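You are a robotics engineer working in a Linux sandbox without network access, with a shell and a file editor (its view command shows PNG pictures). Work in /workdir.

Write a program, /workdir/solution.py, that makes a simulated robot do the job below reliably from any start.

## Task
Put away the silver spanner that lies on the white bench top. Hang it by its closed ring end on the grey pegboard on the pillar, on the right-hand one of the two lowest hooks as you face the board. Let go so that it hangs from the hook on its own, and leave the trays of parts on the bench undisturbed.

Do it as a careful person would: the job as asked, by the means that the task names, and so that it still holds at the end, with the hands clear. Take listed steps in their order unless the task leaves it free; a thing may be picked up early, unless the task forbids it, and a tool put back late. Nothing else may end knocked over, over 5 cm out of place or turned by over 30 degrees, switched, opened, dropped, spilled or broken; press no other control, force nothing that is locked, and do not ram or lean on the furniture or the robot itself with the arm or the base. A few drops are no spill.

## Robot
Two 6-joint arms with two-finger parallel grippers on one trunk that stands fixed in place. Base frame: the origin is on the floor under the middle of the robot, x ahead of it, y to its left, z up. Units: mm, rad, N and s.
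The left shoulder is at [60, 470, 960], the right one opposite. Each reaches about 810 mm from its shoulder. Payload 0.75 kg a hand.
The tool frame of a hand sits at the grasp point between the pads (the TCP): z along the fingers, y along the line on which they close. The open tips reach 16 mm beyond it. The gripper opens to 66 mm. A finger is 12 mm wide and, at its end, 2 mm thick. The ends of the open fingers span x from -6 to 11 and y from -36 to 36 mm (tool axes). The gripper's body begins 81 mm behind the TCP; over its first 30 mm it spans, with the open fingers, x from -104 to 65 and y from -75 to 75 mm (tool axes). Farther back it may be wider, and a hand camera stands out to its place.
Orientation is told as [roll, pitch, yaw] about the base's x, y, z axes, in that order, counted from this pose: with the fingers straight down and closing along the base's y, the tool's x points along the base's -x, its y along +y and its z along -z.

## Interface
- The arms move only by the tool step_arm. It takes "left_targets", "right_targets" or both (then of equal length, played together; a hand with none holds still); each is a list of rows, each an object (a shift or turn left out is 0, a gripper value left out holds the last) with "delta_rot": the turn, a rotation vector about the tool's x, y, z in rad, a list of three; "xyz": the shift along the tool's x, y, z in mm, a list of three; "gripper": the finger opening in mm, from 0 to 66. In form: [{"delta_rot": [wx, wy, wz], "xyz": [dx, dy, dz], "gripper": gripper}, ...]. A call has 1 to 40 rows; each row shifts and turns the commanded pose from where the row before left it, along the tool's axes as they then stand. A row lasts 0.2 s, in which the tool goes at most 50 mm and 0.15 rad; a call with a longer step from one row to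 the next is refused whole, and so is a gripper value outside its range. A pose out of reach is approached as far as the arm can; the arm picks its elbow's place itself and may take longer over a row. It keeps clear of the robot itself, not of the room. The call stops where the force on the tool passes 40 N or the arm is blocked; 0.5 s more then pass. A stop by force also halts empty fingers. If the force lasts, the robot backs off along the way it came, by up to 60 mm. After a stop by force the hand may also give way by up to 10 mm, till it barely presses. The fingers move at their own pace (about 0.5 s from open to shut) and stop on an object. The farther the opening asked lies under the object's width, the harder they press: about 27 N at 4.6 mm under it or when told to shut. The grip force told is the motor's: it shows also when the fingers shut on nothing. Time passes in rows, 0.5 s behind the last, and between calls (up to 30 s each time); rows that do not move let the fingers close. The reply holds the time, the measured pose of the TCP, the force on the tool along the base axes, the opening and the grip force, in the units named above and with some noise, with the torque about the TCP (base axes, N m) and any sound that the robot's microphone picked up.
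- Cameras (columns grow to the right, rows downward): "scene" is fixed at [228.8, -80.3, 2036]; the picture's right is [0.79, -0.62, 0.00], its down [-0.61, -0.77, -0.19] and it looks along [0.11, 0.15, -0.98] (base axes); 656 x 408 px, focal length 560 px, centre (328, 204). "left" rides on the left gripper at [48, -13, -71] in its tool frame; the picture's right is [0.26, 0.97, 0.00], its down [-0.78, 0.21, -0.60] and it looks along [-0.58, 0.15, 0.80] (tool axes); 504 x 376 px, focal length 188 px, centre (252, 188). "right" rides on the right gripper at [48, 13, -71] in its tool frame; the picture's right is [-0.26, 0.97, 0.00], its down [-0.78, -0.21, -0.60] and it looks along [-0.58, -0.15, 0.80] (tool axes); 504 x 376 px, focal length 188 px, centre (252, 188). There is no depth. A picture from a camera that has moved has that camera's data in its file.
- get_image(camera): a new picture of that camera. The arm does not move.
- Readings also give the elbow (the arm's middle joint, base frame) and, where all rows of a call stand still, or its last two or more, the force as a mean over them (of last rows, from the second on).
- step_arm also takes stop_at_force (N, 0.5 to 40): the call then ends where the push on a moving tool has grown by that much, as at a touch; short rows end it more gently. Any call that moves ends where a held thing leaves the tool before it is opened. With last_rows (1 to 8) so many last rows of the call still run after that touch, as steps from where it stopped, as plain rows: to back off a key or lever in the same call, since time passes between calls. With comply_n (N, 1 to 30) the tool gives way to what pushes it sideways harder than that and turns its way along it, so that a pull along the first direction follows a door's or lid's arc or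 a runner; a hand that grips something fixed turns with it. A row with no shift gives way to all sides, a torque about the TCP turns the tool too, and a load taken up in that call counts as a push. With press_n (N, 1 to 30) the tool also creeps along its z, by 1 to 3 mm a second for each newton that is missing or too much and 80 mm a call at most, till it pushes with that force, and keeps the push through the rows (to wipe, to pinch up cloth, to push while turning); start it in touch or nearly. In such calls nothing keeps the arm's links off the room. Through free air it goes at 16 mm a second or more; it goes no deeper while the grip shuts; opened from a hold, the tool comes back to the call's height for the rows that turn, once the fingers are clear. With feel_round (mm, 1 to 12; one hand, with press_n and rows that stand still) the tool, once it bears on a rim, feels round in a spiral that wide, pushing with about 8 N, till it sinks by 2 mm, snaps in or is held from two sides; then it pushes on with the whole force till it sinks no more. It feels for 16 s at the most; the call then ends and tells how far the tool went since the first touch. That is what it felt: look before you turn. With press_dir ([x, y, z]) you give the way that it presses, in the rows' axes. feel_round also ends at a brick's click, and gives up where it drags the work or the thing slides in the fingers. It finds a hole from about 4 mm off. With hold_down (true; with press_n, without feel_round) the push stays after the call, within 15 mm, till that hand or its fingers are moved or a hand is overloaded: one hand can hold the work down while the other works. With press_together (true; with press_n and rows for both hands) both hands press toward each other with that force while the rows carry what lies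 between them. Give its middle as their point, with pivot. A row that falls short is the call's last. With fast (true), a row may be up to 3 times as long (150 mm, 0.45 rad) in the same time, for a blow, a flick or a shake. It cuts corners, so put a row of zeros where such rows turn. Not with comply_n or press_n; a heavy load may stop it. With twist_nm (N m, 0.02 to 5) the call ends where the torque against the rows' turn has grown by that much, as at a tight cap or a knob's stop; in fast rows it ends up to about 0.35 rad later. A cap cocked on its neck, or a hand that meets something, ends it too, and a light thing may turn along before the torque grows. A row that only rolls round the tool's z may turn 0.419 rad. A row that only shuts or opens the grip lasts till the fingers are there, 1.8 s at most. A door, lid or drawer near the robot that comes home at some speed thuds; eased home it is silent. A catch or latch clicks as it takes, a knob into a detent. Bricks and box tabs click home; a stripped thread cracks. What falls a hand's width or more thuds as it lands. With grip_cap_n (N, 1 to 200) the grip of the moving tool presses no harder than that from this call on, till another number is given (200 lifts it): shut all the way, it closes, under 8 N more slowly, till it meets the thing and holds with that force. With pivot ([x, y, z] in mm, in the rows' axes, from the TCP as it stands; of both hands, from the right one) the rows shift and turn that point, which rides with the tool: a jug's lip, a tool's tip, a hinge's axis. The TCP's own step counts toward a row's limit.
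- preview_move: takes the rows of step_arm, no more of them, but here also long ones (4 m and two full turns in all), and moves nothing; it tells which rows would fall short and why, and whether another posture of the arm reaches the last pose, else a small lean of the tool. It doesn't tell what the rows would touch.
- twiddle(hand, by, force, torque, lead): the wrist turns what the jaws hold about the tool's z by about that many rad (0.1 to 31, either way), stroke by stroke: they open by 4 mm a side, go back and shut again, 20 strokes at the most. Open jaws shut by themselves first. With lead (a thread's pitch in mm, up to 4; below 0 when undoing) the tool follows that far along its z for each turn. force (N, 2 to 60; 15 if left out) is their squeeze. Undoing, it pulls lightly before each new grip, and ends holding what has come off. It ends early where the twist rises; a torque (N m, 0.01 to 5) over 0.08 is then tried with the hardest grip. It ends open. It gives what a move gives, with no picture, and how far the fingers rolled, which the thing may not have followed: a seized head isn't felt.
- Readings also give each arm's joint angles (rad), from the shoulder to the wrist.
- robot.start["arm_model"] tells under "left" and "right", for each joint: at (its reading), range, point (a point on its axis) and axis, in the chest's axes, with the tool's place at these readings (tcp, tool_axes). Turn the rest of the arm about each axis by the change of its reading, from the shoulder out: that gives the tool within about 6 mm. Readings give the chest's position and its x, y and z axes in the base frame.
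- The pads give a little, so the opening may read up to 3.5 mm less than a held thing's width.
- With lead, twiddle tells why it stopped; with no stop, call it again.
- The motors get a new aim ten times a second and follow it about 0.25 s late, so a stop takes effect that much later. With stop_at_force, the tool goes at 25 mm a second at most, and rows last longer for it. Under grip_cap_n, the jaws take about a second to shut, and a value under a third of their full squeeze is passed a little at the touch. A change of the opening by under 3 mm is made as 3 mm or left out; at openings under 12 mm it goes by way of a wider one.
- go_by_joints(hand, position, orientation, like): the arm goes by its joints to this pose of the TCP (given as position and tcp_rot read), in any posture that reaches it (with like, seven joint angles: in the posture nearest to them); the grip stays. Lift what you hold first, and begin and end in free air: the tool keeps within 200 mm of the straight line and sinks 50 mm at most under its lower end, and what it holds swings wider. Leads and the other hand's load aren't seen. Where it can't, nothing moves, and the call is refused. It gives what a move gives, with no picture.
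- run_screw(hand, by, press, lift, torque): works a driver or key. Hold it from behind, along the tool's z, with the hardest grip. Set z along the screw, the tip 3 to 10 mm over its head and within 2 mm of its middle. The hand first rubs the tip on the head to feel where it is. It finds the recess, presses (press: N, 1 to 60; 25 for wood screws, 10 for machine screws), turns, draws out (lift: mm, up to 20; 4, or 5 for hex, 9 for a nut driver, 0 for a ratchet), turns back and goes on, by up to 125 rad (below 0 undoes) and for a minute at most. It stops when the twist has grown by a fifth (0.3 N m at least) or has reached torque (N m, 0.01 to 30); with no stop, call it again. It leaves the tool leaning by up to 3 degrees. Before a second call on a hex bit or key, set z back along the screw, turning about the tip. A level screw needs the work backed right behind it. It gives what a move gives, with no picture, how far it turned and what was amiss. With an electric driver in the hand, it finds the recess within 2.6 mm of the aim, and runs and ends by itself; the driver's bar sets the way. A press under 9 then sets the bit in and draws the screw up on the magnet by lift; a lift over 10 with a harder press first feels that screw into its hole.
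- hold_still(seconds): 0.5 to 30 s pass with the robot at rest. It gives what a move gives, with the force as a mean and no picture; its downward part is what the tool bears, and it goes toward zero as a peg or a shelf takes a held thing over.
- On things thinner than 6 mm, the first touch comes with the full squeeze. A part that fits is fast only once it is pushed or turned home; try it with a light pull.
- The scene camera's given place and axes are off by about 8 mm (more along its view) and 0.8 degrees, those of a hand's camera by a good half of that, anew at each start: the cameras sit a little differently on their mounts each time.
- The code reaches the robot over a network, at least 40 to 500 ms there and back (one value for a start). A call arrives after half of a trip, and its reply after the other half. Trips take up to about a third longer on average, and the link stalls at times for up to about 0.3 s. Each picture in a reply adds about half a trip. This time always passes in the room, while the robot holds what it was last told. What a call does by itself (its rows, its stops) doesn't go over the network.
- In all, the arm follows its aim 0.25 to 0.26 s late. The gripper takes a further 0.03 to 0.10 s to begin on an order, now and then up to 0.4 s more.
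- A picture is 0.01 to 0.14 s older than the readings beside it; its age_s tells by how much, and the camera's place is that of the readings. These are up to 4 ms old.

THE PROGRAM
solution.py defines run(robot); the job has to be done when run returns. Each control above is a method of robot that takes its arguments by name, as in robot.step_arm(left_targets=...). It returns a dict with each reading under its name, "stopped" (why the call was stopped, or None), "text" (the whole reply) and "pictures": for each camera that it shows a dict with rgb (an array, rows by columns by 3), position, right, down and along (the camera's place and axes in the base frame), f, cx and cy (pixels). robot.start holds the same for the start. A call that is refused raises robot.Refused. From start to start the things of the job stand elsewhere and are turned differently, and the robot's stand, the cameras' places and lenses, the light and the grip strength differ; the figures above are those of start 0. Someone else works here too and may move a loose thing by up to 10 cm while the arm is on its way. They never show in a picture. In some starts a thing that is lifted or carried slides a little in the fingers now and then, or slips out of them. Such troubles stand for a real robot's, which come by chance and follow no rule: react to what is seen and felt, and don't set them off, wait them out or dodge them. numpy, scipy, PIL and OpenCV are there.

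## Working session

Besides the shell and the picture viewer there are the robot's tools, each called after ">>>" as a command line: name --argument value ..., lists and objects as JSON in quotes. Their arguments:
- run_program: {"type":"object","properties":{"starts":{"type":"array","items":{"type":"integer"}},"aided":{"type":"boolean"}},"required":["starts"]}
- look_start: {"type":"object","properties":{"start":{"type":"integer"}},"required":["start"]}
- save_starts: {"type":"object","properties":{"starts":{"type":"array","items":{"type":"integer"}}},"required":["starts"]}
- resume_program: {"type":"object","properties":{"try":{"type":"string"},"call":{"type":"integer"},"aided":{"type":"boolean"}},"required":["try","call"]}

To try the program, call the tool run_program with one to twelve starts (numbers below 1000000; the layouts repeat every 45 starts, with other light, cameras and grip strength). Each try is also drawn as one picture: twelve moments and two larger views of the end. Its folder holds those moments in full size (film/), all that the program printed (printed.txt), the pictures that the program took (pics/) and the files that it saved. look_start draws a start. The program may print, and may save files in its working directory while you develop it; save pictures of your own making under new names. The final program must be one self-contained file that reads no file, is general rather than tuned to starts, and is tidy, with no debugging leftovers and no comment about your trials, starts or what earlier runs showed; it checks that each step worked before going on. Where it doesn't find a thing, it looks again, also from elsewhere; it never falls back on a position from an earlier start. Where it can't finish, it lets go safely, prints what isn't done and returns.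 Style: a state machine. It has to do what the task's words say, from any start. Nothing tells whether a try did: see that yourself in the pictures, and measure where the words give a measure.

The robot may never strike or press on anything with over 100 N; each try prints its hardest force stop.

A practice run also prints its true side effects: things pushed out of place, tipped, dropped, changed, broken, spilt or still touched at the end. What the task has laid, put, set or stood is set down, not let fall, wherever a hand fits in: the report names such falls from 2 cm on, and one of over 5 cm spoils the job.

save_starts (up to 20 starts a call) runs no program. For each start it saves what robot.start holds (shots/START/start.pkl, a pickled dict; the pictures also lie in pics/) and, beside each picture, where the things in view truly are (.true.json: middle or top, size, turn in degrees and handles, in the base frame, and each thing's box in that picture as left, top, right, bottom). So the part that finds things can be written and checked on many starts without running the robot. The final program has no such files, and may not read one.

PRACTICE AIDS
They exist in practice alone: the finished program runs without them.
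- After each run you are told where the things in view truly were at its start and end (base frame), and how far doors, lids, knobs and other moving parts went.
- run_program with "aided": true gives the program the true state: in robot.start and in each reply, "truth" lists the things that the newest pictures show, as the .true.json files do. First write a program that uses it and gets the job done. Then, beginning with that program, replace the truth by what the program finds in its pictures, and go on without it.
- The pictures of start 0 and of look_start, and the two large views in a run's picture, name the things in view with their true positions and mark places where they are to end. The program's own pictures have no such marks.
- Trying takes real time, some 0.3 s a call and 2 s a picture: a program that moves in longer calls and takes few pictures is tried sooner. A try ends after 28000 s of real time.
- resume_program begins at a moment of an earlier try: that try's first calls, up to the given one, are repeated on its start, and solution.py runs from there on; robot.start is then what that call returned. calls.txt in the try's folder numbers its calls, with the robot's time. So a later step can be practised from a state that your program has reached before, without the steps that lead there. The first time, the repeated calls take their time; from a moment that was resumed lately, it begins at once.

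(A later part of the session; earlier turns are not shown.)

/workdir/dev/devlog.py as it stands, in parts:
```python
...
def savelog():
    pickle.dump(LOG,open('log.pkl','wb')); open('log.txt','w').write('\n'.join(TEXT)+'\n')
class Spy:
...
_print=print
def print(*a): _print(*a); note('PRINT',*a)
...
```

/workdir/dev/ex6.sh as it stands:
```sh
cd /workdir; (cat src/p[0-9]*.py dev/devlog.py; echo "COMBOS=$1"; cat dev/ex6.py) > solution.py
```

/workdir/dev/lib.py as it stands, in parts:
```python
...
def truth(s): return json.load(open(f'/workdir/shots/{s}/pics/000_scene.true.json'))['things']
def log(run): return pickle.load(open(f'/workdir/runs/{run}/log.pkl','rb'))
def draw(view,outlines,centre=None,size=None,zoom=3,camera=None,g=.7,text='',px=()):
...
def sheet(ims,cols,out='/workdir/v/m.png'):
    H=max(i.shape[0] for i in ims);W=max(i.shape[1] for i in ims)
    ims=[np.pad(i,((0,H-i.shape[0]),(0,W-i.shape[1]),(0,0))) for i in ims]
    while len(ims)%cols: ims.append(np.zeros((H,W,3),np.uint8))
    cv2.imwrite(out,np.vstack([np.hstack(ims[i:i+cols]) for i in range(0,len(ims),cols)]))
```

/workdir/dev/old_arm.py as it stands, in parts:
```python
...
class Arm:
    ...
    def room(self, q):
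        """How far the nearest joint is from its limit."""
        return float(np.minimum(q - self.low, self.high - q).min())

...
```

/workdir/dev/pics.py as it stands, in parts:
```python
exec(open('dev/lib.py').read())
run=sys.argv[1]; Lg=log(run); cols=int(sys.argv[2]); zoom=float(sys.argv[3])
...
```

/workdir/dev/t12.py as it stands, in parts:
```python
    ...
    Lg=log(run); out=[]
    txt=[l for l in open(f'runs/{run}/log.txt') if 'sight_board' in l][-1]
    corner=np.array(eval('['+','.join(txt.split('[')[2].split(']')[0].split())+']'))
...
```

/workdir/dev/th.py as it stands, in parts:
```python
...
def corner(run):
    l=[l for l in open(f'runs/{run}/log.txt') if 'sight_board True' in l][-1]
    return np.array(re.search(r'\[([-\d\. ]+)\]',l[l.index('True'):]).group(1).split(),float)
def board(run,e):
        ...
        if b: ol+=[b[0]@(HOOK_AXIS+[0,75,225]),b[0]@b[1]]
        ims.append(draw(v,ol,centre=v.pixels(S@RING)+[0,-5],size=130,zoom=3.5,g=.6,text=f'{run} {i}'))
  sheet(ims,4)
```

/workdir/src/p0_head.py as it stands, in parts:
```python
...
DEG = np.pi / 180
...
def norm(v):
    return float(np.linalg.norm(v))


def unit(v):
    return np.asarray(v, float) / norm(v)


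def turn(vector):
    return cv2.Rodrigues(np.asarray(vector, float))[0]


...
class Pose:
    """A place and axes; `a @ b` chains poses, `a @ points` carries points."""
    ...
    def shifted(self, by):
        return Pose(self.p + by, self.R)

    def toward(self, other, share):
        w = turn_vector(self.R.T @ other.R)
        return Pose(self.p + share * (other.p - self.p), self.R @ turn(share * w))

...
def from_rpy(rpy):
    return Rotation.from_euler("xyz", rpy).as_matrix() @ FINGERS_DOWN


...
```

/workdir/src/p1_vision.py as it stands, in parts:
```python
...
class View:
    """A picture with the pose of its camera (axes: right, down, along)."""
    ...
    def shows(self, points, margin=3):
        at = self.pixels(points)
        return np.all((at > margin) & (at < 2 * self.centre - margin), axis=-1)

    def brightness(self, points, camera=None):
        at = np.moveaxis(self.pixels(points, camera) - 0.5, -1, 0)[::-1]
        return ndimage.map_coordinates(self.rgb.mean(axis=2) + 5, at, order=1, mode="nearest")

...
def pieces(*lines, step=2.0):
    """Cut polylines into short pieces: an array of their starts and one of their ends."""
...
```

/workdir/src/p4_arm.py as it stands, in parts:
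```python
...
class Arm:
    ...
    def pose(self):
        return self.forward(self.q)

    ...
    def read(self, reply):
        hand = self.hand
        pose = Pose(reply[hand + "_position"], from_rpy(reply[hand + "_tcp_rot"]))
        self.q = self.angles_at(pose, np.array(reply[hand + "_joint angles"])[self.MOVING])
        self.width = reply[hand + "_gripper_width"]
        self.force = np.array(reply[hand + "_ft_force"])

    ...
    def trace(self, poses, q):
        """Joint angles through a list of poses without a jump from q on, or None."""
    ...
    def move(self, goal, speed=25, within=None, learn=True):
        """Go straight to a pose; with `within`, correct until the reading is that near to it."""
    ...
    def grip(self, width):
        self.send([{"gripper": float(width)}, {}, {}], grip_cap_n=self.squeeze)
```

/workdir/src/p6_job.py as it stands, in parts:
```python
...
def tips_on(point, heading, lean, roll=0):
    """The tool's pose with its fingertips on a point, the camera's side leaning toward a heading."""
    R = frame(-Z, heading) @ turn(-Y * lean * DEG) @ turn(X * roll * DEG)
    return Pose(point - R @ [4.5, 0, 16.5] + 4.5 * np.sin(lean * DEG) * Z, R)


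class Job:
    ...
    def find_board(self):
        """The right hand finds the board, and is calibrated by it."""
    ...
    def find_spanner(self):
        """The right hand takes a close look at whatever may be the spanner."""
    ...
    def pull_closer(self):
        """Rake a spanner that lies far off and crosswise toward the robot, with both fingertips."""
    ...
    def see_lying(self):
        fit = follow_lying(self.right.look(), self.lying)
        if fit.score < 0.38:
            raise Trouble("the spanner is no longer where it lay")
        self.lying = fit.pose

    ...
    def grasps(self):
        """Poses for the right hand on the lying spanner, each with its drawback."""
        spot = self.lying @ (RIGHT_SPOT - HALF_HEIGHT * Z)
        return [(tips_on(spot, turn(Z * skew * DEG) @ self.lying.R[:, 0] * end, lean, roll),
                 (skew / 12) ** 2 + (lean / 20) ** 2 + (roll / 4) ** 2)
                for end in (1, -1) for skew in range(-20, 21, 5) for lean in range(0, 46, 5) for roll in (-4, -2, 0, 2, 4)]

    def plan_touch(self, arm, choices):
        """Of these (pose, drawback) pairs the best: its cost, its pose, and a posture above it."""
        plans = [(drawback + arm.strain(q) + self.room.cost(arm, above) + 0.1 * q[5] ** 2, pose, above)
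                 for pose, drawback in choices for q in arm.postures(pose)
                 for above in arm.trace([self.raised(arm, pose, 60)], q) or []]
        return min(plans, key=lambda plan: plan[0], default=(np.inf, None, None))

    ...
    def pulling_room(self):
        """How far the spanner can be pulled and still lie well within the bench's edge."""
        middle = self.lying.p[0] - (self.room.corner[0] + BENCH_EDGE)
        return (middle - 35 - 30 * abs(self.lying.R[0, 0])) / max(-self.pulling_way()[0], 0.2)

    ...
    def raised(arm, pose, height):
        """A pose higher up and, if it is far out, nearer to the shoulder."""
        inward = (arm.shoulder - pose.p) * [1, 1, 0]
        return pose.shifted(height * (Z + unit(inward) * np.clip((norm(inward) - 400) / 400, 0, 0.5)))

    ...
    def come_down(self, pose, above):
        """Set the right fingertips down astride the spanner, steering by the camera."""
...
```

>>> resume_program --try "028_start10" --call 66 --aided true

```text
start 10: the program ran to its end; ended at 168 s after 14 calls; force stops 0; side effects: none; picture: runs/032_start10/film.png
truly, at the start (base frame, mm): spanner middle [624.0, -246.0, 804.0], turned -73.0 degrees; bottom right pegboard hook top [379.0, 91.0, 1227.0], turned -90.0 degrees
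truly, at the end (base frame, mm): spanner middle [514.0, -280.0, 804.0], turned -75.0 degrees; bottom right pegboard hook top [379.0, 91.0, 1227.0], turned -90.0 degrees; unlocked pin housing middle [760.0, -253.0, 815.0], turned -94.0 degrees; unlocked pin housing middle [761.0, -347.0, 815.0], turned -87.0 degrees; parts tray middle [790.0, -300.0, 808.0], turned -90.0 degrees; unlocked pin housing middle [820.0, -253.0, 815.0], turned -90.0 degrees; unlocked pin housing middle [821.0, -348.0, 815.0], turned -94.0 degrees; unpressed network jack middle [790.0, -493.0, 813.0], turned -94.0 degrees; parts tray middle [790.0, -540.0, 808.0], turned -90.0 degrees; unpressed network jack middle [791.0, -587.0, 813.0], turned -87.0 degrees
t 152 [519.5, -287.4, 818.9] [  0.1 -15.5 109.1] w 49.1 gf 3.8 F [5.3, -2.4, 19.9] [518.0, -278.0, 804.0] -73.0 1 None
t 154 [510.5, -287.9, 827.5] [  2.8 -15.8 108.8] w 48.0 gf 0.0 F [-1.2, -0.1, -9.1] [518.0, -278.0, 804.0] -73.0 1 None
t 156 [510.0, -284.3, 828.7] [  2.9  -0.6 109.4] w 48.0 gf 0.1 F [-2.2, -2.0, -6.5] [518.0, -278.0, 804.0] -73.0 1 None
t 160 [517.5, -280.9, 817.1] [  0.1  -0.6 109.4] w 48.2 gf 1.2 F [-2.1, -1.6, 10.5] [518.0, -278.0, 804.0] -73.0 1 None
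t 162 [516.4, -281.2, 816.4] [  0.2  -0.4 109.3] w 12.8 gf 32.9 F [-7.9, -3.4, 9.8] [517.0, -278.0, 804.0] -72.0 1 None
t 165 [510.0, -283.5, 848.4] [  3.1  -0.2 109.5] w 12.8 gf 33.1 F [-1.3, -3.0, -9.9] [510.0, -280.0, 836.0] -72.0 2 None
t 168 [511.6, -282.4, 878.6] [  3.   -0.3 109.5] w 0.0 gf 26.3 F [-1.7, -0.7, -1.0] [514.0, -280.0, 804.0] -75.0 1 stopped in row 4 (right hand): the held thing left the tool; the commanded pose is now the measured one
```

```bash
cd /workdir && cat > dev/ex6.py <<'EOF'

# ---- grasp experiment
def run(robot):
    spy=Spy(robot); job=Job(spy); arm=job.right; out=[]; arm.squeeze=200
    try:
        job.find_board(); job.hook=Pose(job.room.corner+[0,75,225])
        job.find_spanner()
        for _ in range(3):
          try:
            if job.plan_touch(arm,[g for g in job.grasps() if g[1]<0.3])[0]>3 and job.pulling_room()>25: job.pull_closer()
          except Trouble as t: pass
          job.find_spanner()
        for lean,roll,skew,cap,along in COMBOS:
            arm.squeeze=200; h=None
            spot=job.lying@(along*X-HALF_HEIGHT*Z)
            cost,grasp,above=job.plan_touch(arm,[(tips_on(spot,turn(Z*skew*DEG)@job.lying.R[:,0]*end,lean,roll),0) for end in (1,-1)])
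            if cost>30: out.append('far'); continue
            ws=[]; res='down'
            try:
                job.come_down(grasp,above); base=arm.pose; arm.move(base.shifted(-3*Z),learn=False); res='shut'
                arm.grip(0); ws.append(arm.width); arm.squeeze=cap; arm.grip(0); ws.append(arm.width); base=arm.pose; TAG[0]=f'{lean},{roll},{skew},{cap}'
                res='LIFT1'; arm.move(base.shifted(25*Z),speed=8); ws.append(arm.width)
                up=job.raised(arm,base,60)
                res='LIFT2'; arm.move(up,speed=20); ws.append(arm.width)
                ax=job.lying.R[:,0]; res='WIGGLE'
                for a in (25,-25,0):
                    g=Pose(up.p,turn(ax*a*DEG)@up.R)
                    if arm.trace([arm.pose.toward(g,s) for s in (.25,.5,.75,1)],arm.q): arm.move(g,speed=25); ws.append(arm.width)
                res='LOWER1'; arm.move(base.shifted(14*Z),speed=12); res='lower2'; arm.move(base.shifted(-1*Z),speed=4,learn=False); ws.append(arm.width)
                res='ok' if min(ws[1:])>ws[1]-.25 else f'ok({ws[1]}>{min(ws[1:])})'; arm.load=None; arm.squeeze=200; arm.grip(48); arm.move(job.raised(arm,base,60))
                job.see_lying()
            except Trouble as t:
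                arm.squeeze=200; arm.grip(48); arm.move(job.raised(arm,arm.pose,40)); job.find_spanner()
            out.append(res)
    except Trouble as t: out.append(str(t))
    finally: _print(*out); savelog()
EOF
bash dev/ex6.sh "[(l,0,0,c,7) for _ in range(3) for l in (0,15) for c in (10,200)]"
```

```text
(no output)
```

>>> run_program --starts '[1,3,6,7,9]'

```text
start 1: the program ran to its end; ended at 628 s after 325 calls; force stops 0; side effects: none; picture: runs/033_start1/film.png
truly, at the start (base frame, mm): spanner middle [579.0, -403.0, 804.0], turned -152.0 degrees; bottom right pegboard hook top [429.0, 91.0, 1227.0], turned -90.0 degrees
truly, at the end (base frame, mm): spanner middle [603.0, -424.0, 804.0], turned -147.0 degrees; bottom right pegboard hook top [429.0, 91.0, 1227.0], turned -90.0 degrees; unlocked pin housing middle [811.0, -347.0, 815.0], turned -87.0 degrees; unpressed network jack middle [840.0, -493.0, 813.0], turned -94.0 degrees; parts tray middle [840.0, -540.0, 808.0], turned -90.0 degrees; unlocked pin housing middle [810.0, -253.0, 815.0], turned -94.0 degrees; parts tray middle [840.0, -300.0, 808.0], turned -90.0 degrees; unlocked pin housing middle [871.0, -348.0, 815.0], turned -94.0 degrees; unpressed network jack middle [841.0, -587.0, 813.0], turned -87.0 degrees; unlocked pin housing middle [870.0, -253.0, 815.0], turned -90.0 degrees
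truly, parts that move: machine fan switch turns from 0 (shut) to 90 (open) degrees: -0 at the start, -0 to -0 on the way, -0 at the end
ok ok ok ok ok ok ok down ok ok ok ok

start 3: the program ran to its end; ended at 544 s after 300 calls; force stops 0; side effects: none; picture: runs/033_start3/film.png
truly, at the start (base frame, mm): spanner middle [651.0, -341.0, 804.0], turned 57.0 degrees; bottom right pegboard hook top [429.0, 141.0, 1227.0], turned -90.0 degrees
truly, at the end (base frame, mm): spanner middle [602.0, -347.0, 804.0], turned 77.0 degrees; bottom right pegboard hook top [429.0, 141.0, 1227.0], turned -90.0 degrees; unlocked pin housing middle [811.0, -297.0, 815.0], turned -87.0 degrees; unpressed network jack middle [840.0, -443.0, 813.0], turned -94.0 degrees; unlocked pin housing middle [810.0, -203.0, 815.0], turned -94.0 degrees; parts tray middle [840.0, -250.0, 808.0], turned -90.0 degrees; parts tray middle [840.0, -490.0, 808.0], turned -90.0 degrees; unlocked pin housing middle [871.0, -298.0, 815.0], turned -94.0 degrees; unpressed network jack middle [841.0, -537.0, 813.0], turned -87.0 degrees; unlocked pin housing middle [870.0, -203.0, 815.0], turned -90.0 degrees
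truly, parts that move: machine fan switch turns from 0 (shut) to 90 (open) degrees: -0 at the start, -0 to -0 on the way, -0 at the end
ok LIFT1 down LIFT1 ok ok down LIFT1 ok ok down down

start 6: the program ran to its end; ended at 649 s after 351 calls; force stops 0; side effects: none; picture: runs/033_start6/film.png
truly, at the start (base frame, mm): spanner middle [627.0, -312.0, 804.0], turned 152.0 degrees; bottom right pegboard hook top [429.0, 41.0, 1227.0], turned -90.0 degrees
truly, at the end (base frame, mm): spanner middle [549.0, -415.0, 803.0], turned -175.0 degrees; bottom right pegboard hook top [429.0, 41.0, 1227.0], turned -90.0 degrees; unlocked pin housing middle [811.0, -397.0, 815.0], turned -87.0 degrees; unlocked pin housing middle [810.0, -303.0, 815.0], turned -94.0 degrees; parts tray middle [840.0, -350.0, 808.0], turned -90.0 degrees; unpressed network jack middle [840.0, -543.0, 813.0], turned -94.0 degrees; unlocked pin housing middle [871.0, -398.0, 815.0], turned -94.0 degrees; parts tray middle [840.0, -590.0, 808.0], turned -90.0 degrees; unlocked pin housing middle [870.0, -303.0, 815.0], turned -90.0 degrees; unpressed network jack middle [841.0, -637.0, 813.0], turned -87.0 degrees
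truly, parts that move: machine fan switch turns from 0 (shut) to 90 (open) degrees: -0 at the start, -0 to -0 on the way, -0 at the end; aisle fan switch turns from 0 (shut) to 90 (open) degrees: 0 at the start, 0 to 0 on the way, 0 at the end
ok ok(13.1>12.7) ok ok ok ok ok ok(13.1>12.7) ok ok LOWER1 LIFT2

start 7: the program ran to its end; ended at 613 s after 321 calls; force stops 0; side effects: none; picture: runs/033_start7/film.png
truly, at the start (base frame, mm): spanner middle [612.0, -288.0, 804.0], turned 152.0 degrees; bottom right pegboard hook top [429.0, 91.0, 1227.0], turned -90.0 degrees
truly, at the end (base frame, mm): spanner middle [534.0, -322.0, 803.0], turned 168.0 degrees; bottom right pegboard hook top [429.0, 91.0, 1227.0], turned -90.0 degrees; unlocked pin housing middle [811.0, -347.0, 815.0], turned -87.0 degrees; unlocked pin housing middle [810.0, -253.0, 815.0], turned -94.0 degrees; parts tray middle [840.0, -300.0, 808.0], turned -90.0 degrees; unlocked pin housing middle [871.0, -348.0, 815.0], turned -94.0 degrees; unlocked pin housing middle [870.0, -253.0, 815.0], turned -90.0 degrees; unpressed network jack middle [840.0, -493.0, 813.0], turned -94.0 degrees; parts tray middle [840.0, -540.0, 808.0], turned -90.0 degrees; unpressed network jack middle [841.0, -587.0, 813.0], turned -87.0 degrees
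truly, parts that move: machine fan switch turns from 0 (shut) to 90 (open) degrees: -0 at the start, -0 to -0 on the way, -0 at the end; aisle fan switch turns from 0 (shut) to 90 (open) degrees: 0 at the start, 0 to 0 on the way, 0 at the end
ok ok ok(13.5>13.2) ok LIFT1 LIFT2 LOWER1 ok WIGGLE WIGGLE LIFT1 ok

start 9: the program ran to its end; ended at 670 s after 320 calls; force stops 0; side effects: none; picture: runs/033_start9/film.png
truly, at the start (base frame, mm): spanner middle [602.0, -368.0, 804.0], turned -113.0 degrees; bottom right pegboard hook top [429.0, 141.0, 1227.0], turned -90.0 degrees
truly, at the end (base frame, mm): spanner middle [536.0, -378.0, 804.0], turned -94.0 degrees; bottom right pegboard hook top [429.0, 141.0, 1227.0], turned -90.0 degrees; unlocked pin housing middle [811.0, -297.0, 815.0], turned -87.0 degrees; unlocked pin housing middle [810.0, -203.0, 815.0], turned -94.0 degrees; unpressed network jack middle [840.0, -443.0, 813.0], turned -94.0 degrees; parts tray middle [840.0, -250.0, 808.0], turned -90.0 degrees; parts tray middle [840.0, -490.0, 808.0], turned -90.0 degrees; unpressed network jack middle [841.0, -537.0, 813.0], turned -87.0 degrees; unlocked pin housing middle [870.0, -203.0, 815.0], turned -90.0 degrees
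truly, parts that move: machine fan switch turns from 0 (shut) to 90 (open) degrees: -0 at the start, -0 to -0 on the way, -0 at the end; aisle fan switch turns from 0 (shut) to 90 (open) degrees: 0 at the start, 0 to 0 on the way, 0 at the end
ok ok ok LIFT1 WIGGLE ok ok LIFT2 ok ok ok LIFT2
```

```bash
cd /workdir && python3 - <<'EOF'
import glob,re,os
for d in sorted(glob.glob('runs/0[12]*')):
    if not os.path.exists(d+'/log.txt'): continue
    o=[]
    for l in open(d+'/log.txt'):
        m=re.search(r'\[(\d+)\].*stage (\d).*inhand \[([^\]]*)\]',l)
        if m:
            v=list(map(float,m[3].split())); o.append((m[2],v))
    if o:
        s=[];last=None
        for st,v in o:
            if last is None or abs(v[0]-last[0])>1.2 or abs(v[2]-last[2])>1.5: s.append(f'{st}:({v[0]:.0f},{v[2]:.0f})'); last=v
        print(d[5:],len(o),*s)
EOF
```

```text
011_start0 13 0:(43,14) 5:(43,16) 6:(42,18)
011_start11 13 0:(39,16)
012_start13 15 0:(41,18) 1:(41,16) 5:(41,18)
012_start14 17 0:(37,18) 2:(38,15) 4:(37,18) 6:(37,19)
012_start2 34 0:(40,19) 2:(41,16) 3:(41,10) 3:(40,1) 0:(39,-10) 4:(39,-8) 0:(40,-10) 5:(40,-6)
012_start28 12 0:(40,14)
012_start6 11 0:(38,18)
013_start13 19 0:(42,15) 8:(42,13)
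013_start16 26 0:(39,15) 5:(40,14) 7:(40,12)
013_start2 17 0:(40,13) 3:(40,12) 5:(40,10)
014_start10 18 0:(44,10) 7:(44,8)
014_start19 16 0:(42,14)
014_start26 18 0:(42,13)
014_start4 20 0:(42,10)
026_start18 25 0:(44,16) 2:(44,14) 2:(44,16) 1:(45,12) 6:(45,10) 7:(46,7)
026_start29 25 0:(41,16) 0:(42,13) 1:(41,12) 2:(41,10)
026_start5 13 0:(41,13) 7:(41,11)
026_start8 13 0:(42,17) 6:(43,14) 8:(43,16)
```

```bash
cd /workdir && cat > dev/ex9.py <<'EOF'
import os,random
def run(robot):
    rnd=random.Random(os.urandom(8))
    S={'r':robot.hold_still(seconds=.5)}; S['R']=from_rpy(S['r']['right_tcp_rot'])
    def go(v,n=1,**k):
        g={'gripper':k.pop('g')} if 'g' in k else {}
        S['r']=r=robot.step_arm(right_targets=[dict(xyz=(S['R'].T@np.array(v,float)/n).tolist(),**g)]*n+[{}],**k); return r
    rot=rnd.choice([15,0,-15]); along=rnd.choice([-8,0,8]); cap=rnd.choice([6,12,200])
    go([0,0,40],4)
    robot.step_arm(right_targets=[dict(delta_rot=[0,rot*DEG/3,0])]*3+[{}],pivot=[4.5,0,16]); S['R']=S['R']@turn(Y*rot*DEG)
    go(unit(S['R'][:,0]*[1,1,0])*along,3); go([0,0,-36],8); go([0,0,0],3,g=0); go([0,0,0],3,g=0,grip_cap_n=cap)
    out=[S['r']['right_gripper_width']]; z0=S['r']['right_position'][2]
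    for v,n in (([0,0,45],9),(0,10),([0,0,30],6),(0,10),([0,0,30],6),([-40,0,0],4),([40,0,0],4),([0,0,-50],6)):
        r=robot.hold_still(seconds=n) if v==0 else go(v,n)
        out.append(f"{'rest' if v==0 else 'mv'}{r['right_position'][2]-z0:.0f}:{r['right_gripper_width']}")
        if r['right_gripper_width']<3: break
    print('lean',15-rot,'along',along,'cap',cap,*out)
EOF
cat src/p0_head.py dev/ex9.py > solution.py
```

```text
(no output)
```

>>> resume_program --try "028_start10" --call 66 --aided true

```text
start 10: the program ran to its end; ended at 198 s after 15 calls; force stops 0; side effects: spanner is still touched; picture: runs/034_start10/film.png
truly, at the start (base frame, mm): spanner middle [624.0, -246.0, 804.0], turned -73.0 degrees; bottom right pegboard hook top [379.0, 91.0, 1227.0], turned -90.0 degrees
truly, at the end (base frame, mm): spanner middle [518.0, -279.0, 848.0], turned -72.0 degrees; bottom right pegboard hook top [379.0, 91.0, 1227.0], turned -90.0 degrees; unlocked pin housing middle [760.0, -253.0, 815.0], turned -94.0 degrees; unlocked pin housing middle [761.0, -347.0, 815.0], turned -87.0 degrees; parts tray middle [790.0, -300.0, 808.0], turned -90.0 degrees; unlocked pin housing middle [820.0, -253.0, 815.0], turned -90.0 degrees; unlocked pin housing middle [821.0, -348.0, 815.0], turned -94.0 degrees; unpressed network jack middle [790.0, -493.0, 813.0], turned -94.0 degrees; parts tray middle [790.0, -540.0, 808.0], turned -90.0 degrees; unpressed network jack middle [791.0, -587.0, 813.0], turned -87.0 degrees
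truly, parts that move: machine fan switch turns from 0 (shut) to 90 (open) degrees: -0 at the start, -0 to -0 on the way, -0 at the end
lean 30 along 0 cap 12 13.4 mv14:13.4 rest18:13.4 mv44:13.4 rest48:13.4 mv73:13.4 mv80:13.2 mv92:13.2 mv46:13.2
```

>>> resume_program --try "028_start10" --call 66 --aided true

```text
start 10: the program ran to its end; ended at 199 s after 15 calls; force stops 0; side effects: spanner is still touched; spanner does not stay where it was left; picture: runs/035_start10/film.png
truly, at the start (base frame, mm): spanner middle [624.0, -246.0, 804.0], turned -73.0 degrees; bottom right pegboard hook top [379.0, 91.0, 1227.0], turned -90.0 degrees
truly, at the end (base frame, mm): spanner middle [517.0, -277.0, 855.0], turned -71.0 degrees; bottom right pegboard hook top [379.0, 91.0, 1227.0], turned -90.0 degrees; unlocked pin housing middle [760.0, -253.0, 815.0], turned -94.0 degrees; unlocked pin housing middle [761.0, -347.0, 815.0], turned -87.0 degrees; parts tray middle [790.0, -300.0, 808.0], turned -90.0 degrees; unlocked pin housing middle [820.0, -253.0, 815.0], turned -90.0 degrees; unlocked pin housing middle [821.0, -348.0, 815.0], turned -94.0 degrees; unpressed network jack middle [790.0, -493.0, 813.0], turned -94.0 degrees; parts tray middle [790.0, -540.0, 808.0], turned -90.0 degrees; unpressed network jack middle [791.0, -587.0, 813.0], turned -87.0 degrees
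truly, parts that move: machine fan switch turns from 0 (shut) to 90 (open) degrees: -0 at the start, -0 to -0 on the way, -0 at the end
lean 0 along -8 cap 6 13.2 mv18:13.2 rest24:13.2 mv47:13.2 rest52:13.2 mv78:13.2 mv85:13.2 mv97:13.2 mv52:13.2
```

>>> resume_program --try "028_start10" --call 66 --aided true

```text
start 10: the program ran to its end; ended at 195 s after 13 calls; force stops 0; side effects: none; picture: runs/036_start10/film.png
truly, at the start (base frame, mm): spanner middle [624.0, -246.0, 804.0], turned -73.0 degrees; bottom right pegboard hook top [379.0, 91.0, 1227.0], turned -90.0 degrees
truly, at the end (base frame, mm): spanner middle [484.0, -280.0, 804.0], turned -71.0 degrees; bottom right pegboard hook top [379.0, 91.0, 1227.0], turned -90.0 degrees; unlocked pin housing middle [760.0, -253.0, 815.0], turned -94.0 degrees; unlocked pin housing middle [761.0, -347.0, 815.0], turned -87.0 degrees; parts tray middle [790.0, -300.0, 808.0], turned -90.0 degrees; unlocked pin housing middle [820.0, -253.0, 815.0], turned -90.0 degrees; unlocked pin housing middle [821.0, -348.0, 815.0], turned -94.0 degrees; unpressed network jack middle [790.0, -493.0, 813.0], turned -94.0 degrees; parts tray middle [790.0, -540.0, 808.0], turned -90.0 degrees; machine fan switch middle [632.0, -60.0, 1255.0], turned to -0.0 degrees (shut 0.0, open 90.0); unpressed network jack middle [791.0, -587.0, 813.0], turned -87.0 degrees
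truly, parts that move: machine fan switch turns from 0 (shut) to 90 (open) degrees: -0 at the start, -0 to -0 on the way, -0 at the end
lean 0 along 0 cap 6 13.4 mv18:13.2 rest22:13.2 mv48:13.2 rest52:13.2 mv78:13.2 mv87:0.0
```

```bash
cd /workdir && cat dev/pics.py; python3 - <<'EOF'
exec(open('dev/lib.py').read())
ims=[]
for run,idx in (('028_start10',[3,4,5,6]),('026_start18',[6,8]),('026_start5',[6,7]),('026_start8',[7])):
    L=log(run)
    for i in idx:
        e=L[i]; v=View(e['pic'],Pose(*e['cam']))
        import re
        l=[l for l in open(f'runs/{run}/log.txt') if 'sight_board True' in l][-1]
        c=np.array(re.search(r'\[([-\d\. ]+)\]',l[l.index('True'):]).group(1).split(),float)
        z=e['fits'][0][0][2]-4.1
        ims.append(draw(v,[pieces([[c[0]+26,-900,z],[c[0]+26,100,z]],step=25)],zoom=1.2,text=f'{run} {i}'))
sheet(ims,3)
EOF
```

```text
exec(open('dev/lib.py').read())
run=sys.argv[1]; Lg=log(run); cols=int(sys.argv[2]); zoom=float(sys.argv[3])
idx=[i for a in sys.argv[4:] for i in (range(*map(int,a.split(':'))) if ':' in a else [int(a)])] or range(len(Lg))
sheet([draw(View(Lg[i]['pic']),[],zoom=zoom,g=.8,text=f"{i} {Lg[i]['hand']} {Lg[i]['tag']}") for i in idx if i<len(Lg)],cols)
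```

View /workdir/v/m.png

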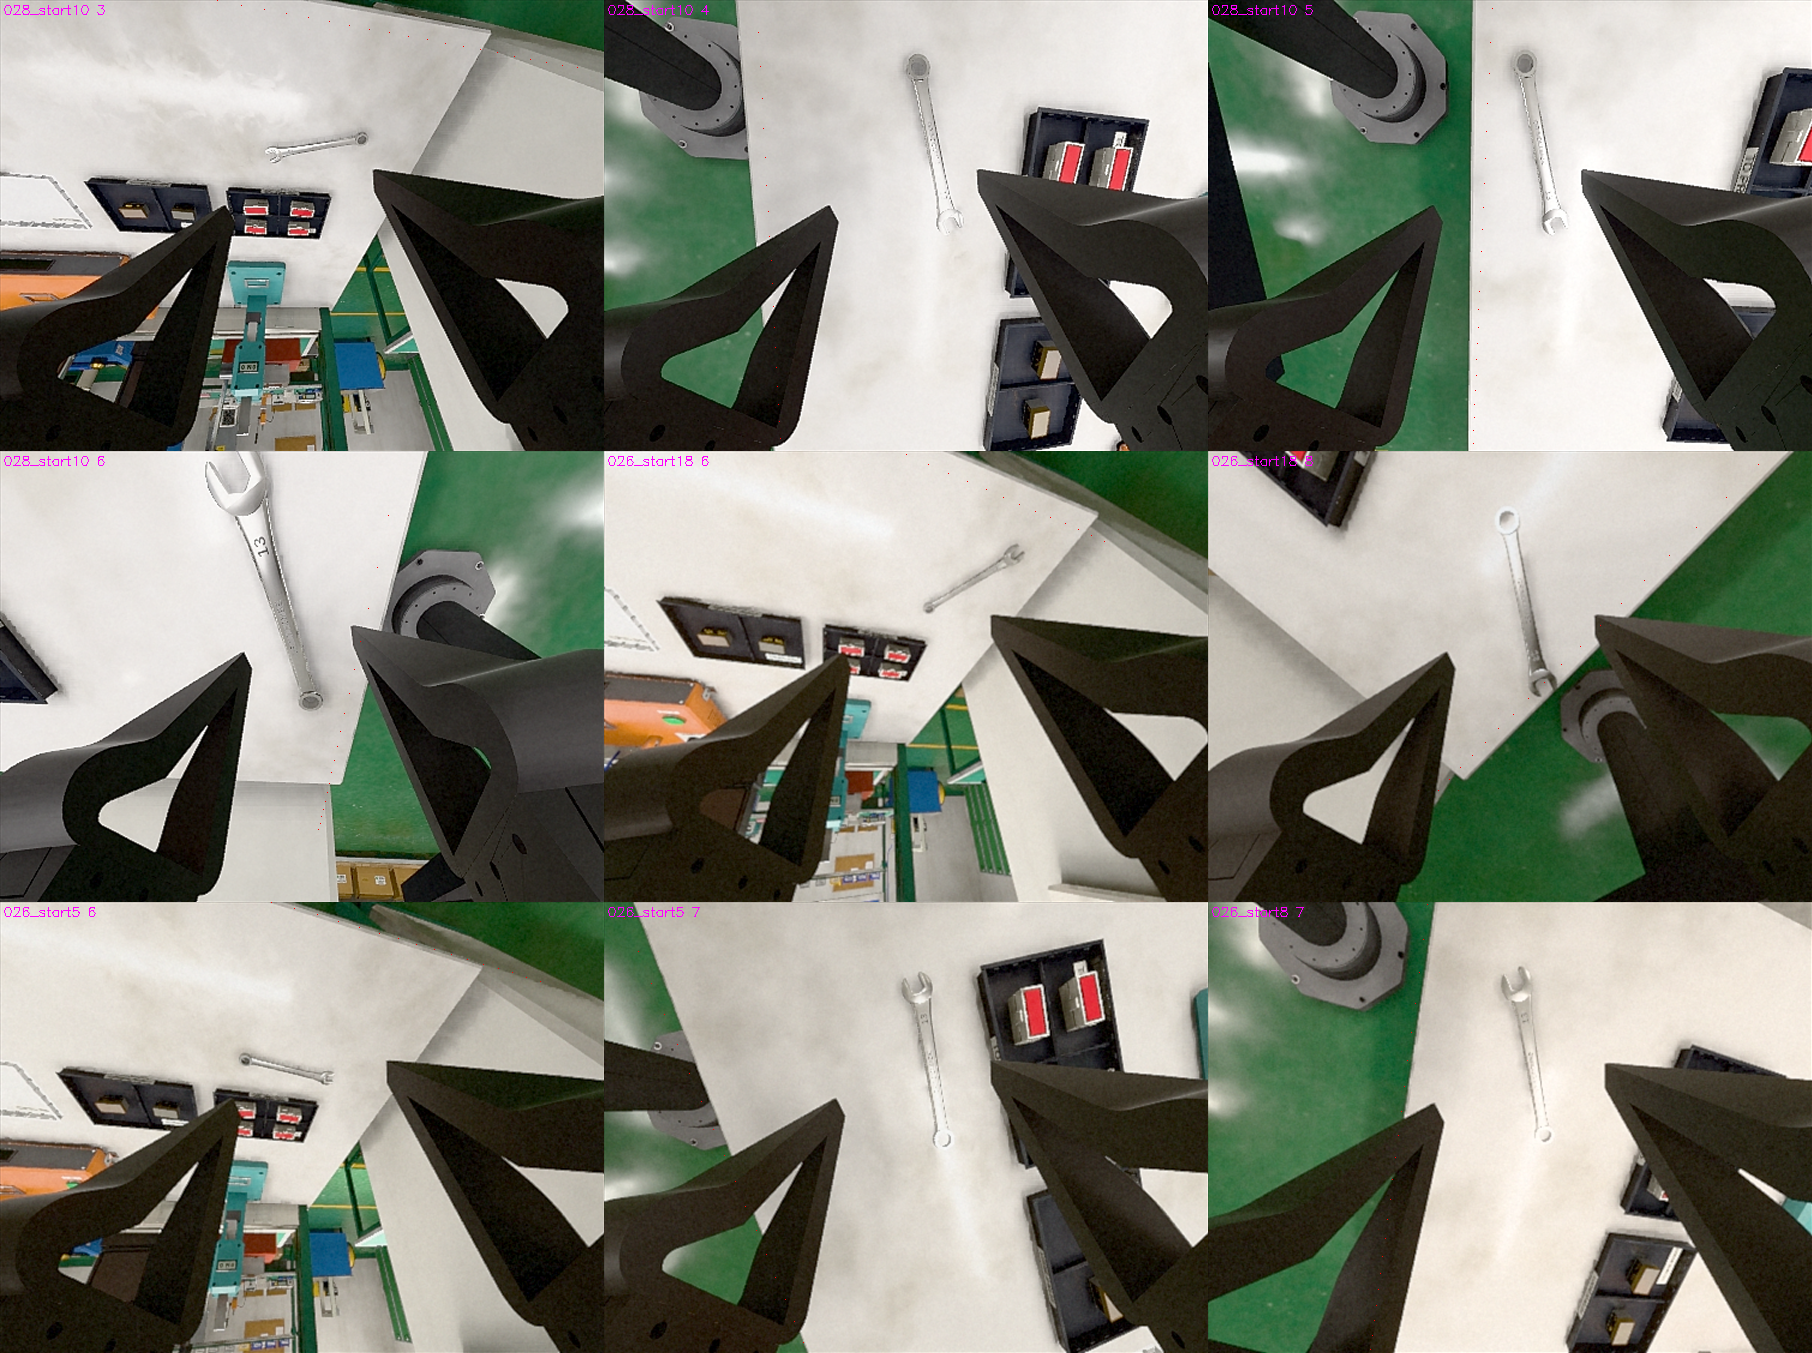

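```bash
cd /workdir && cp -r src bak/src2 && cat > dev/t20.py <<'EOF'
exec(open('dev/lib.py').read())
import re,os
def bench_edge(view, near):
    offsets = np.arange(-40, 40, 0.5)
    points = near + offsets[:, None, None] * X + np.arange(-70, 71, 4)[:, None] * Y
    grey = np.median(view.brightness(points), axis=1)
    step = np.argmax(grey[6:] - grey[:-6]) + 3
    return near[0] + offsets[step], view.shows(points).mean(), np.median(grey[step:])/np.median(grey[:step])
rows=[]
for d in sorted(glob.glob('runs/0[12]*')):
    if not os.path.exists(d+'/log.pkl') or int(d[5:8])<11: continue
    L=log(d[5:]); s=int(d.split('start')[1])
    ls=[l for l in open(d+'/log.txt') if 'sight_board True' in l]
    if not ls: continue
    l=ls[-1]; c=np.array(re.search(r'\[([-\d\. ]+)\]',l[l.index('True'):]).group(1).split(),float)
    hx=round((c[0]-54-29)/50)*50+29; n=0
    for i,e in enumerate(L):
        if e['hand']!='right' or not e.get('fits') or not e['sp']: continue
        p,R,sc=e['fits'][0]; v=View(e['pic'],Pose(*e['cam'])); dist=norm(v.camera.p-p)
        if sc<.4 or not 200<dist<280 or p[2]>850: continue
        n+=1
        if n>3: break
        x,sh,con=bench_edge(v,np.array([c[0]+14,p[1],p[2]-HALF_HEIGHT]))
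        rows.append((p[0]-x,x-p[0]+e['sp']['centre'][0]-hx,v.camera.p[0]-x,sh,con,x-c[0],p[2]))
rows=np.array(rows); print('inset, edge-hx, cam-edge, shown, contrast, edge-corner, z'); print(rows[np.argsort(rows[:,0])].round(1)[::1])
EOF
python3 dev/t20.py
```

```text
inset, edge-hx, cam-edge, shown, contrast, edge-corner, z
[[ 35.4  70.6  13.7   1.    7.4  30.  807.4]
 [ 43.1  71.9  19.    1.    8.3  24.  811.2]
 [ 45.4  72.6  42.    1.    7.1  20.5 806.2]
 [ 53.8  71.2  27.8   1.    7.9  16.5 807.5]
 [ 56.5  72.5  15.7   1.    6.7  19.  803.2]
 [ 59.4  71.6  14.3   0.9   5.9  15.5 805.4]
 [ 66.3  72.7  49.    1.    5.9  13.5 804.4]
 [ 66.5  71.5  16.2   0.7   7.7  21.  808.5]
 [ 67.   72.   43.    1.    5.9  11.5 801.1]
 [ 69.6  72.4  55.6   1.    7.   14.  798.5]
 [ 70.4  70.6  43.1   1.    6.   11.5 800.6]
 [ 71.2  69.8  20.5   1.    6.9  18.  807.2]
 [ 72.6  71.4  37.7   1.    5.7  12.5 802.6]
 [ 72.7  71.3  23.1   0.9   6.3  13.5 802.7]
 [ 73.2  71.8  56.8   1.    6.6  13.  797.8]
 [ 74.8  71.2  16.2   1.    6.3  18.  802.2]
 [ 76.3  73.7  60.4   1.    4.3  16.5 801.2]
 [ 84.2  72.8  62.1   1.    5.7  17.5 804.6]
 [ 84.3  71.7  82.8   1.    4.4  15.  805.1]
 [ 84.5  71.5  83.5   1.    4.3  14.  803.8]
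 [ 84.7  75.3  77.7   1.    3.8  28.  815.8]
 [ 84.8  72.2  62.8   1.    5.5  17.  805.3]
 [ 85.2  71.8  63.4   1.    5.5  17.  803.9]
 [ 86.   75.   77.7   1.    3.7  28.  814.8]
 [ 86.   72.   18.7   0.9   6.1  15.  805.7]
 [ 86.2  73.8  78.8   1.    3.6  27.5 814.3]
 [ 86.9  75.1  21.8   0.7   7.1  21.  810.2]
 [ 87.1  71.9  32.6   0.4   2.2  21.  807.6]
 [ 89.8  74.2  57.9   1.    5.5  22.  807.7]
 [ 90.4  74.6  80.3   1.    3.8  27.5 813.7]
 [ 91.3  70.7  80.6   1.    4.2  13.5 796.6]
 [ 94.9  76.1  81.4   1.    5.7  31.5 806.5]
 [ 95.   69.   23.9   1.    7.5  23.  804.3]
 [101.4  74.6  59.8   1.    5.2  19.5 809.8]
 [103.7  73.3  52.4   1.    3.8  31.  809. ]
 [104.5  69.5  56.2   0.7   2.7  29.5 803.9]
 [111.5  73.5  52.8   1.    4.2  30.5 807.3]
 [111.8  73.2  56.2   1.    4.2  29.5 804.6]
 [111.9  74.1 103.4   1.    2.7  22.5 806.1]
 [114.6  70.4  51.4   1.    5.1  19.  796.4]
 [121.9  74.1  90.1   1.    5.2  20.  802.8]
 [122.1  73.9  84.4   1.    3.9  27.5 803.1]
 [123.9  74.1 102.4   1.    5.3  23.  805.7]
 [124.7  77.3 122.1   1.    6.8  31.5 806.5]
 [132.   73.   60.3   1.    6.4  15.  798.6]
 [132.6  72.4  60.7   1.    6.4  13.5 797.2]
 [135.7  74.3  48.4   1.    5.3  33.5 809.6]
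 [136.3  73.7  61.4   1.    5.5  26.  809.1]
 [143.9  72.1  42.8   0.5   5.5  13.  802.6]
 [156.2  72.8  83.2   1.    4.1  19.  807.8]
 [156.3  72.7  86.    1.    3.8  22.  806.4]
 [156.5  72.5  83.5   1.    3.8  19.  808.1]
 [163.1  98.9 104.6   1.    8.6  52.  813.4]
 [163.7  98.3 106.8   1.    4.7  52.  813.9]
 [172.7  72.3 112.1   1.    3.   16.5 801.3]
 [172.8  72.2 113.6   1.    3.   12.5 800.5]
 [172.9  72.1 111.1   1.    3.   12.5 800.2]
 [173.7 103.3 100.5   0.2   1.   50.  789. ]
 [190.6  72.4 113.2   1.    2.4  15.5 800.8]
 [196.8  79.2 124.2   1.    7.1  34.  806. ]
 [197.5  78.5 123.9   1.    7.3  33.  805.3]
 [207.2  69.8 112.1   0.7   3.5  13.5 794.7]
 [232.6  73.4 123.8   0.4   1.1  20.5 807.1]]
```

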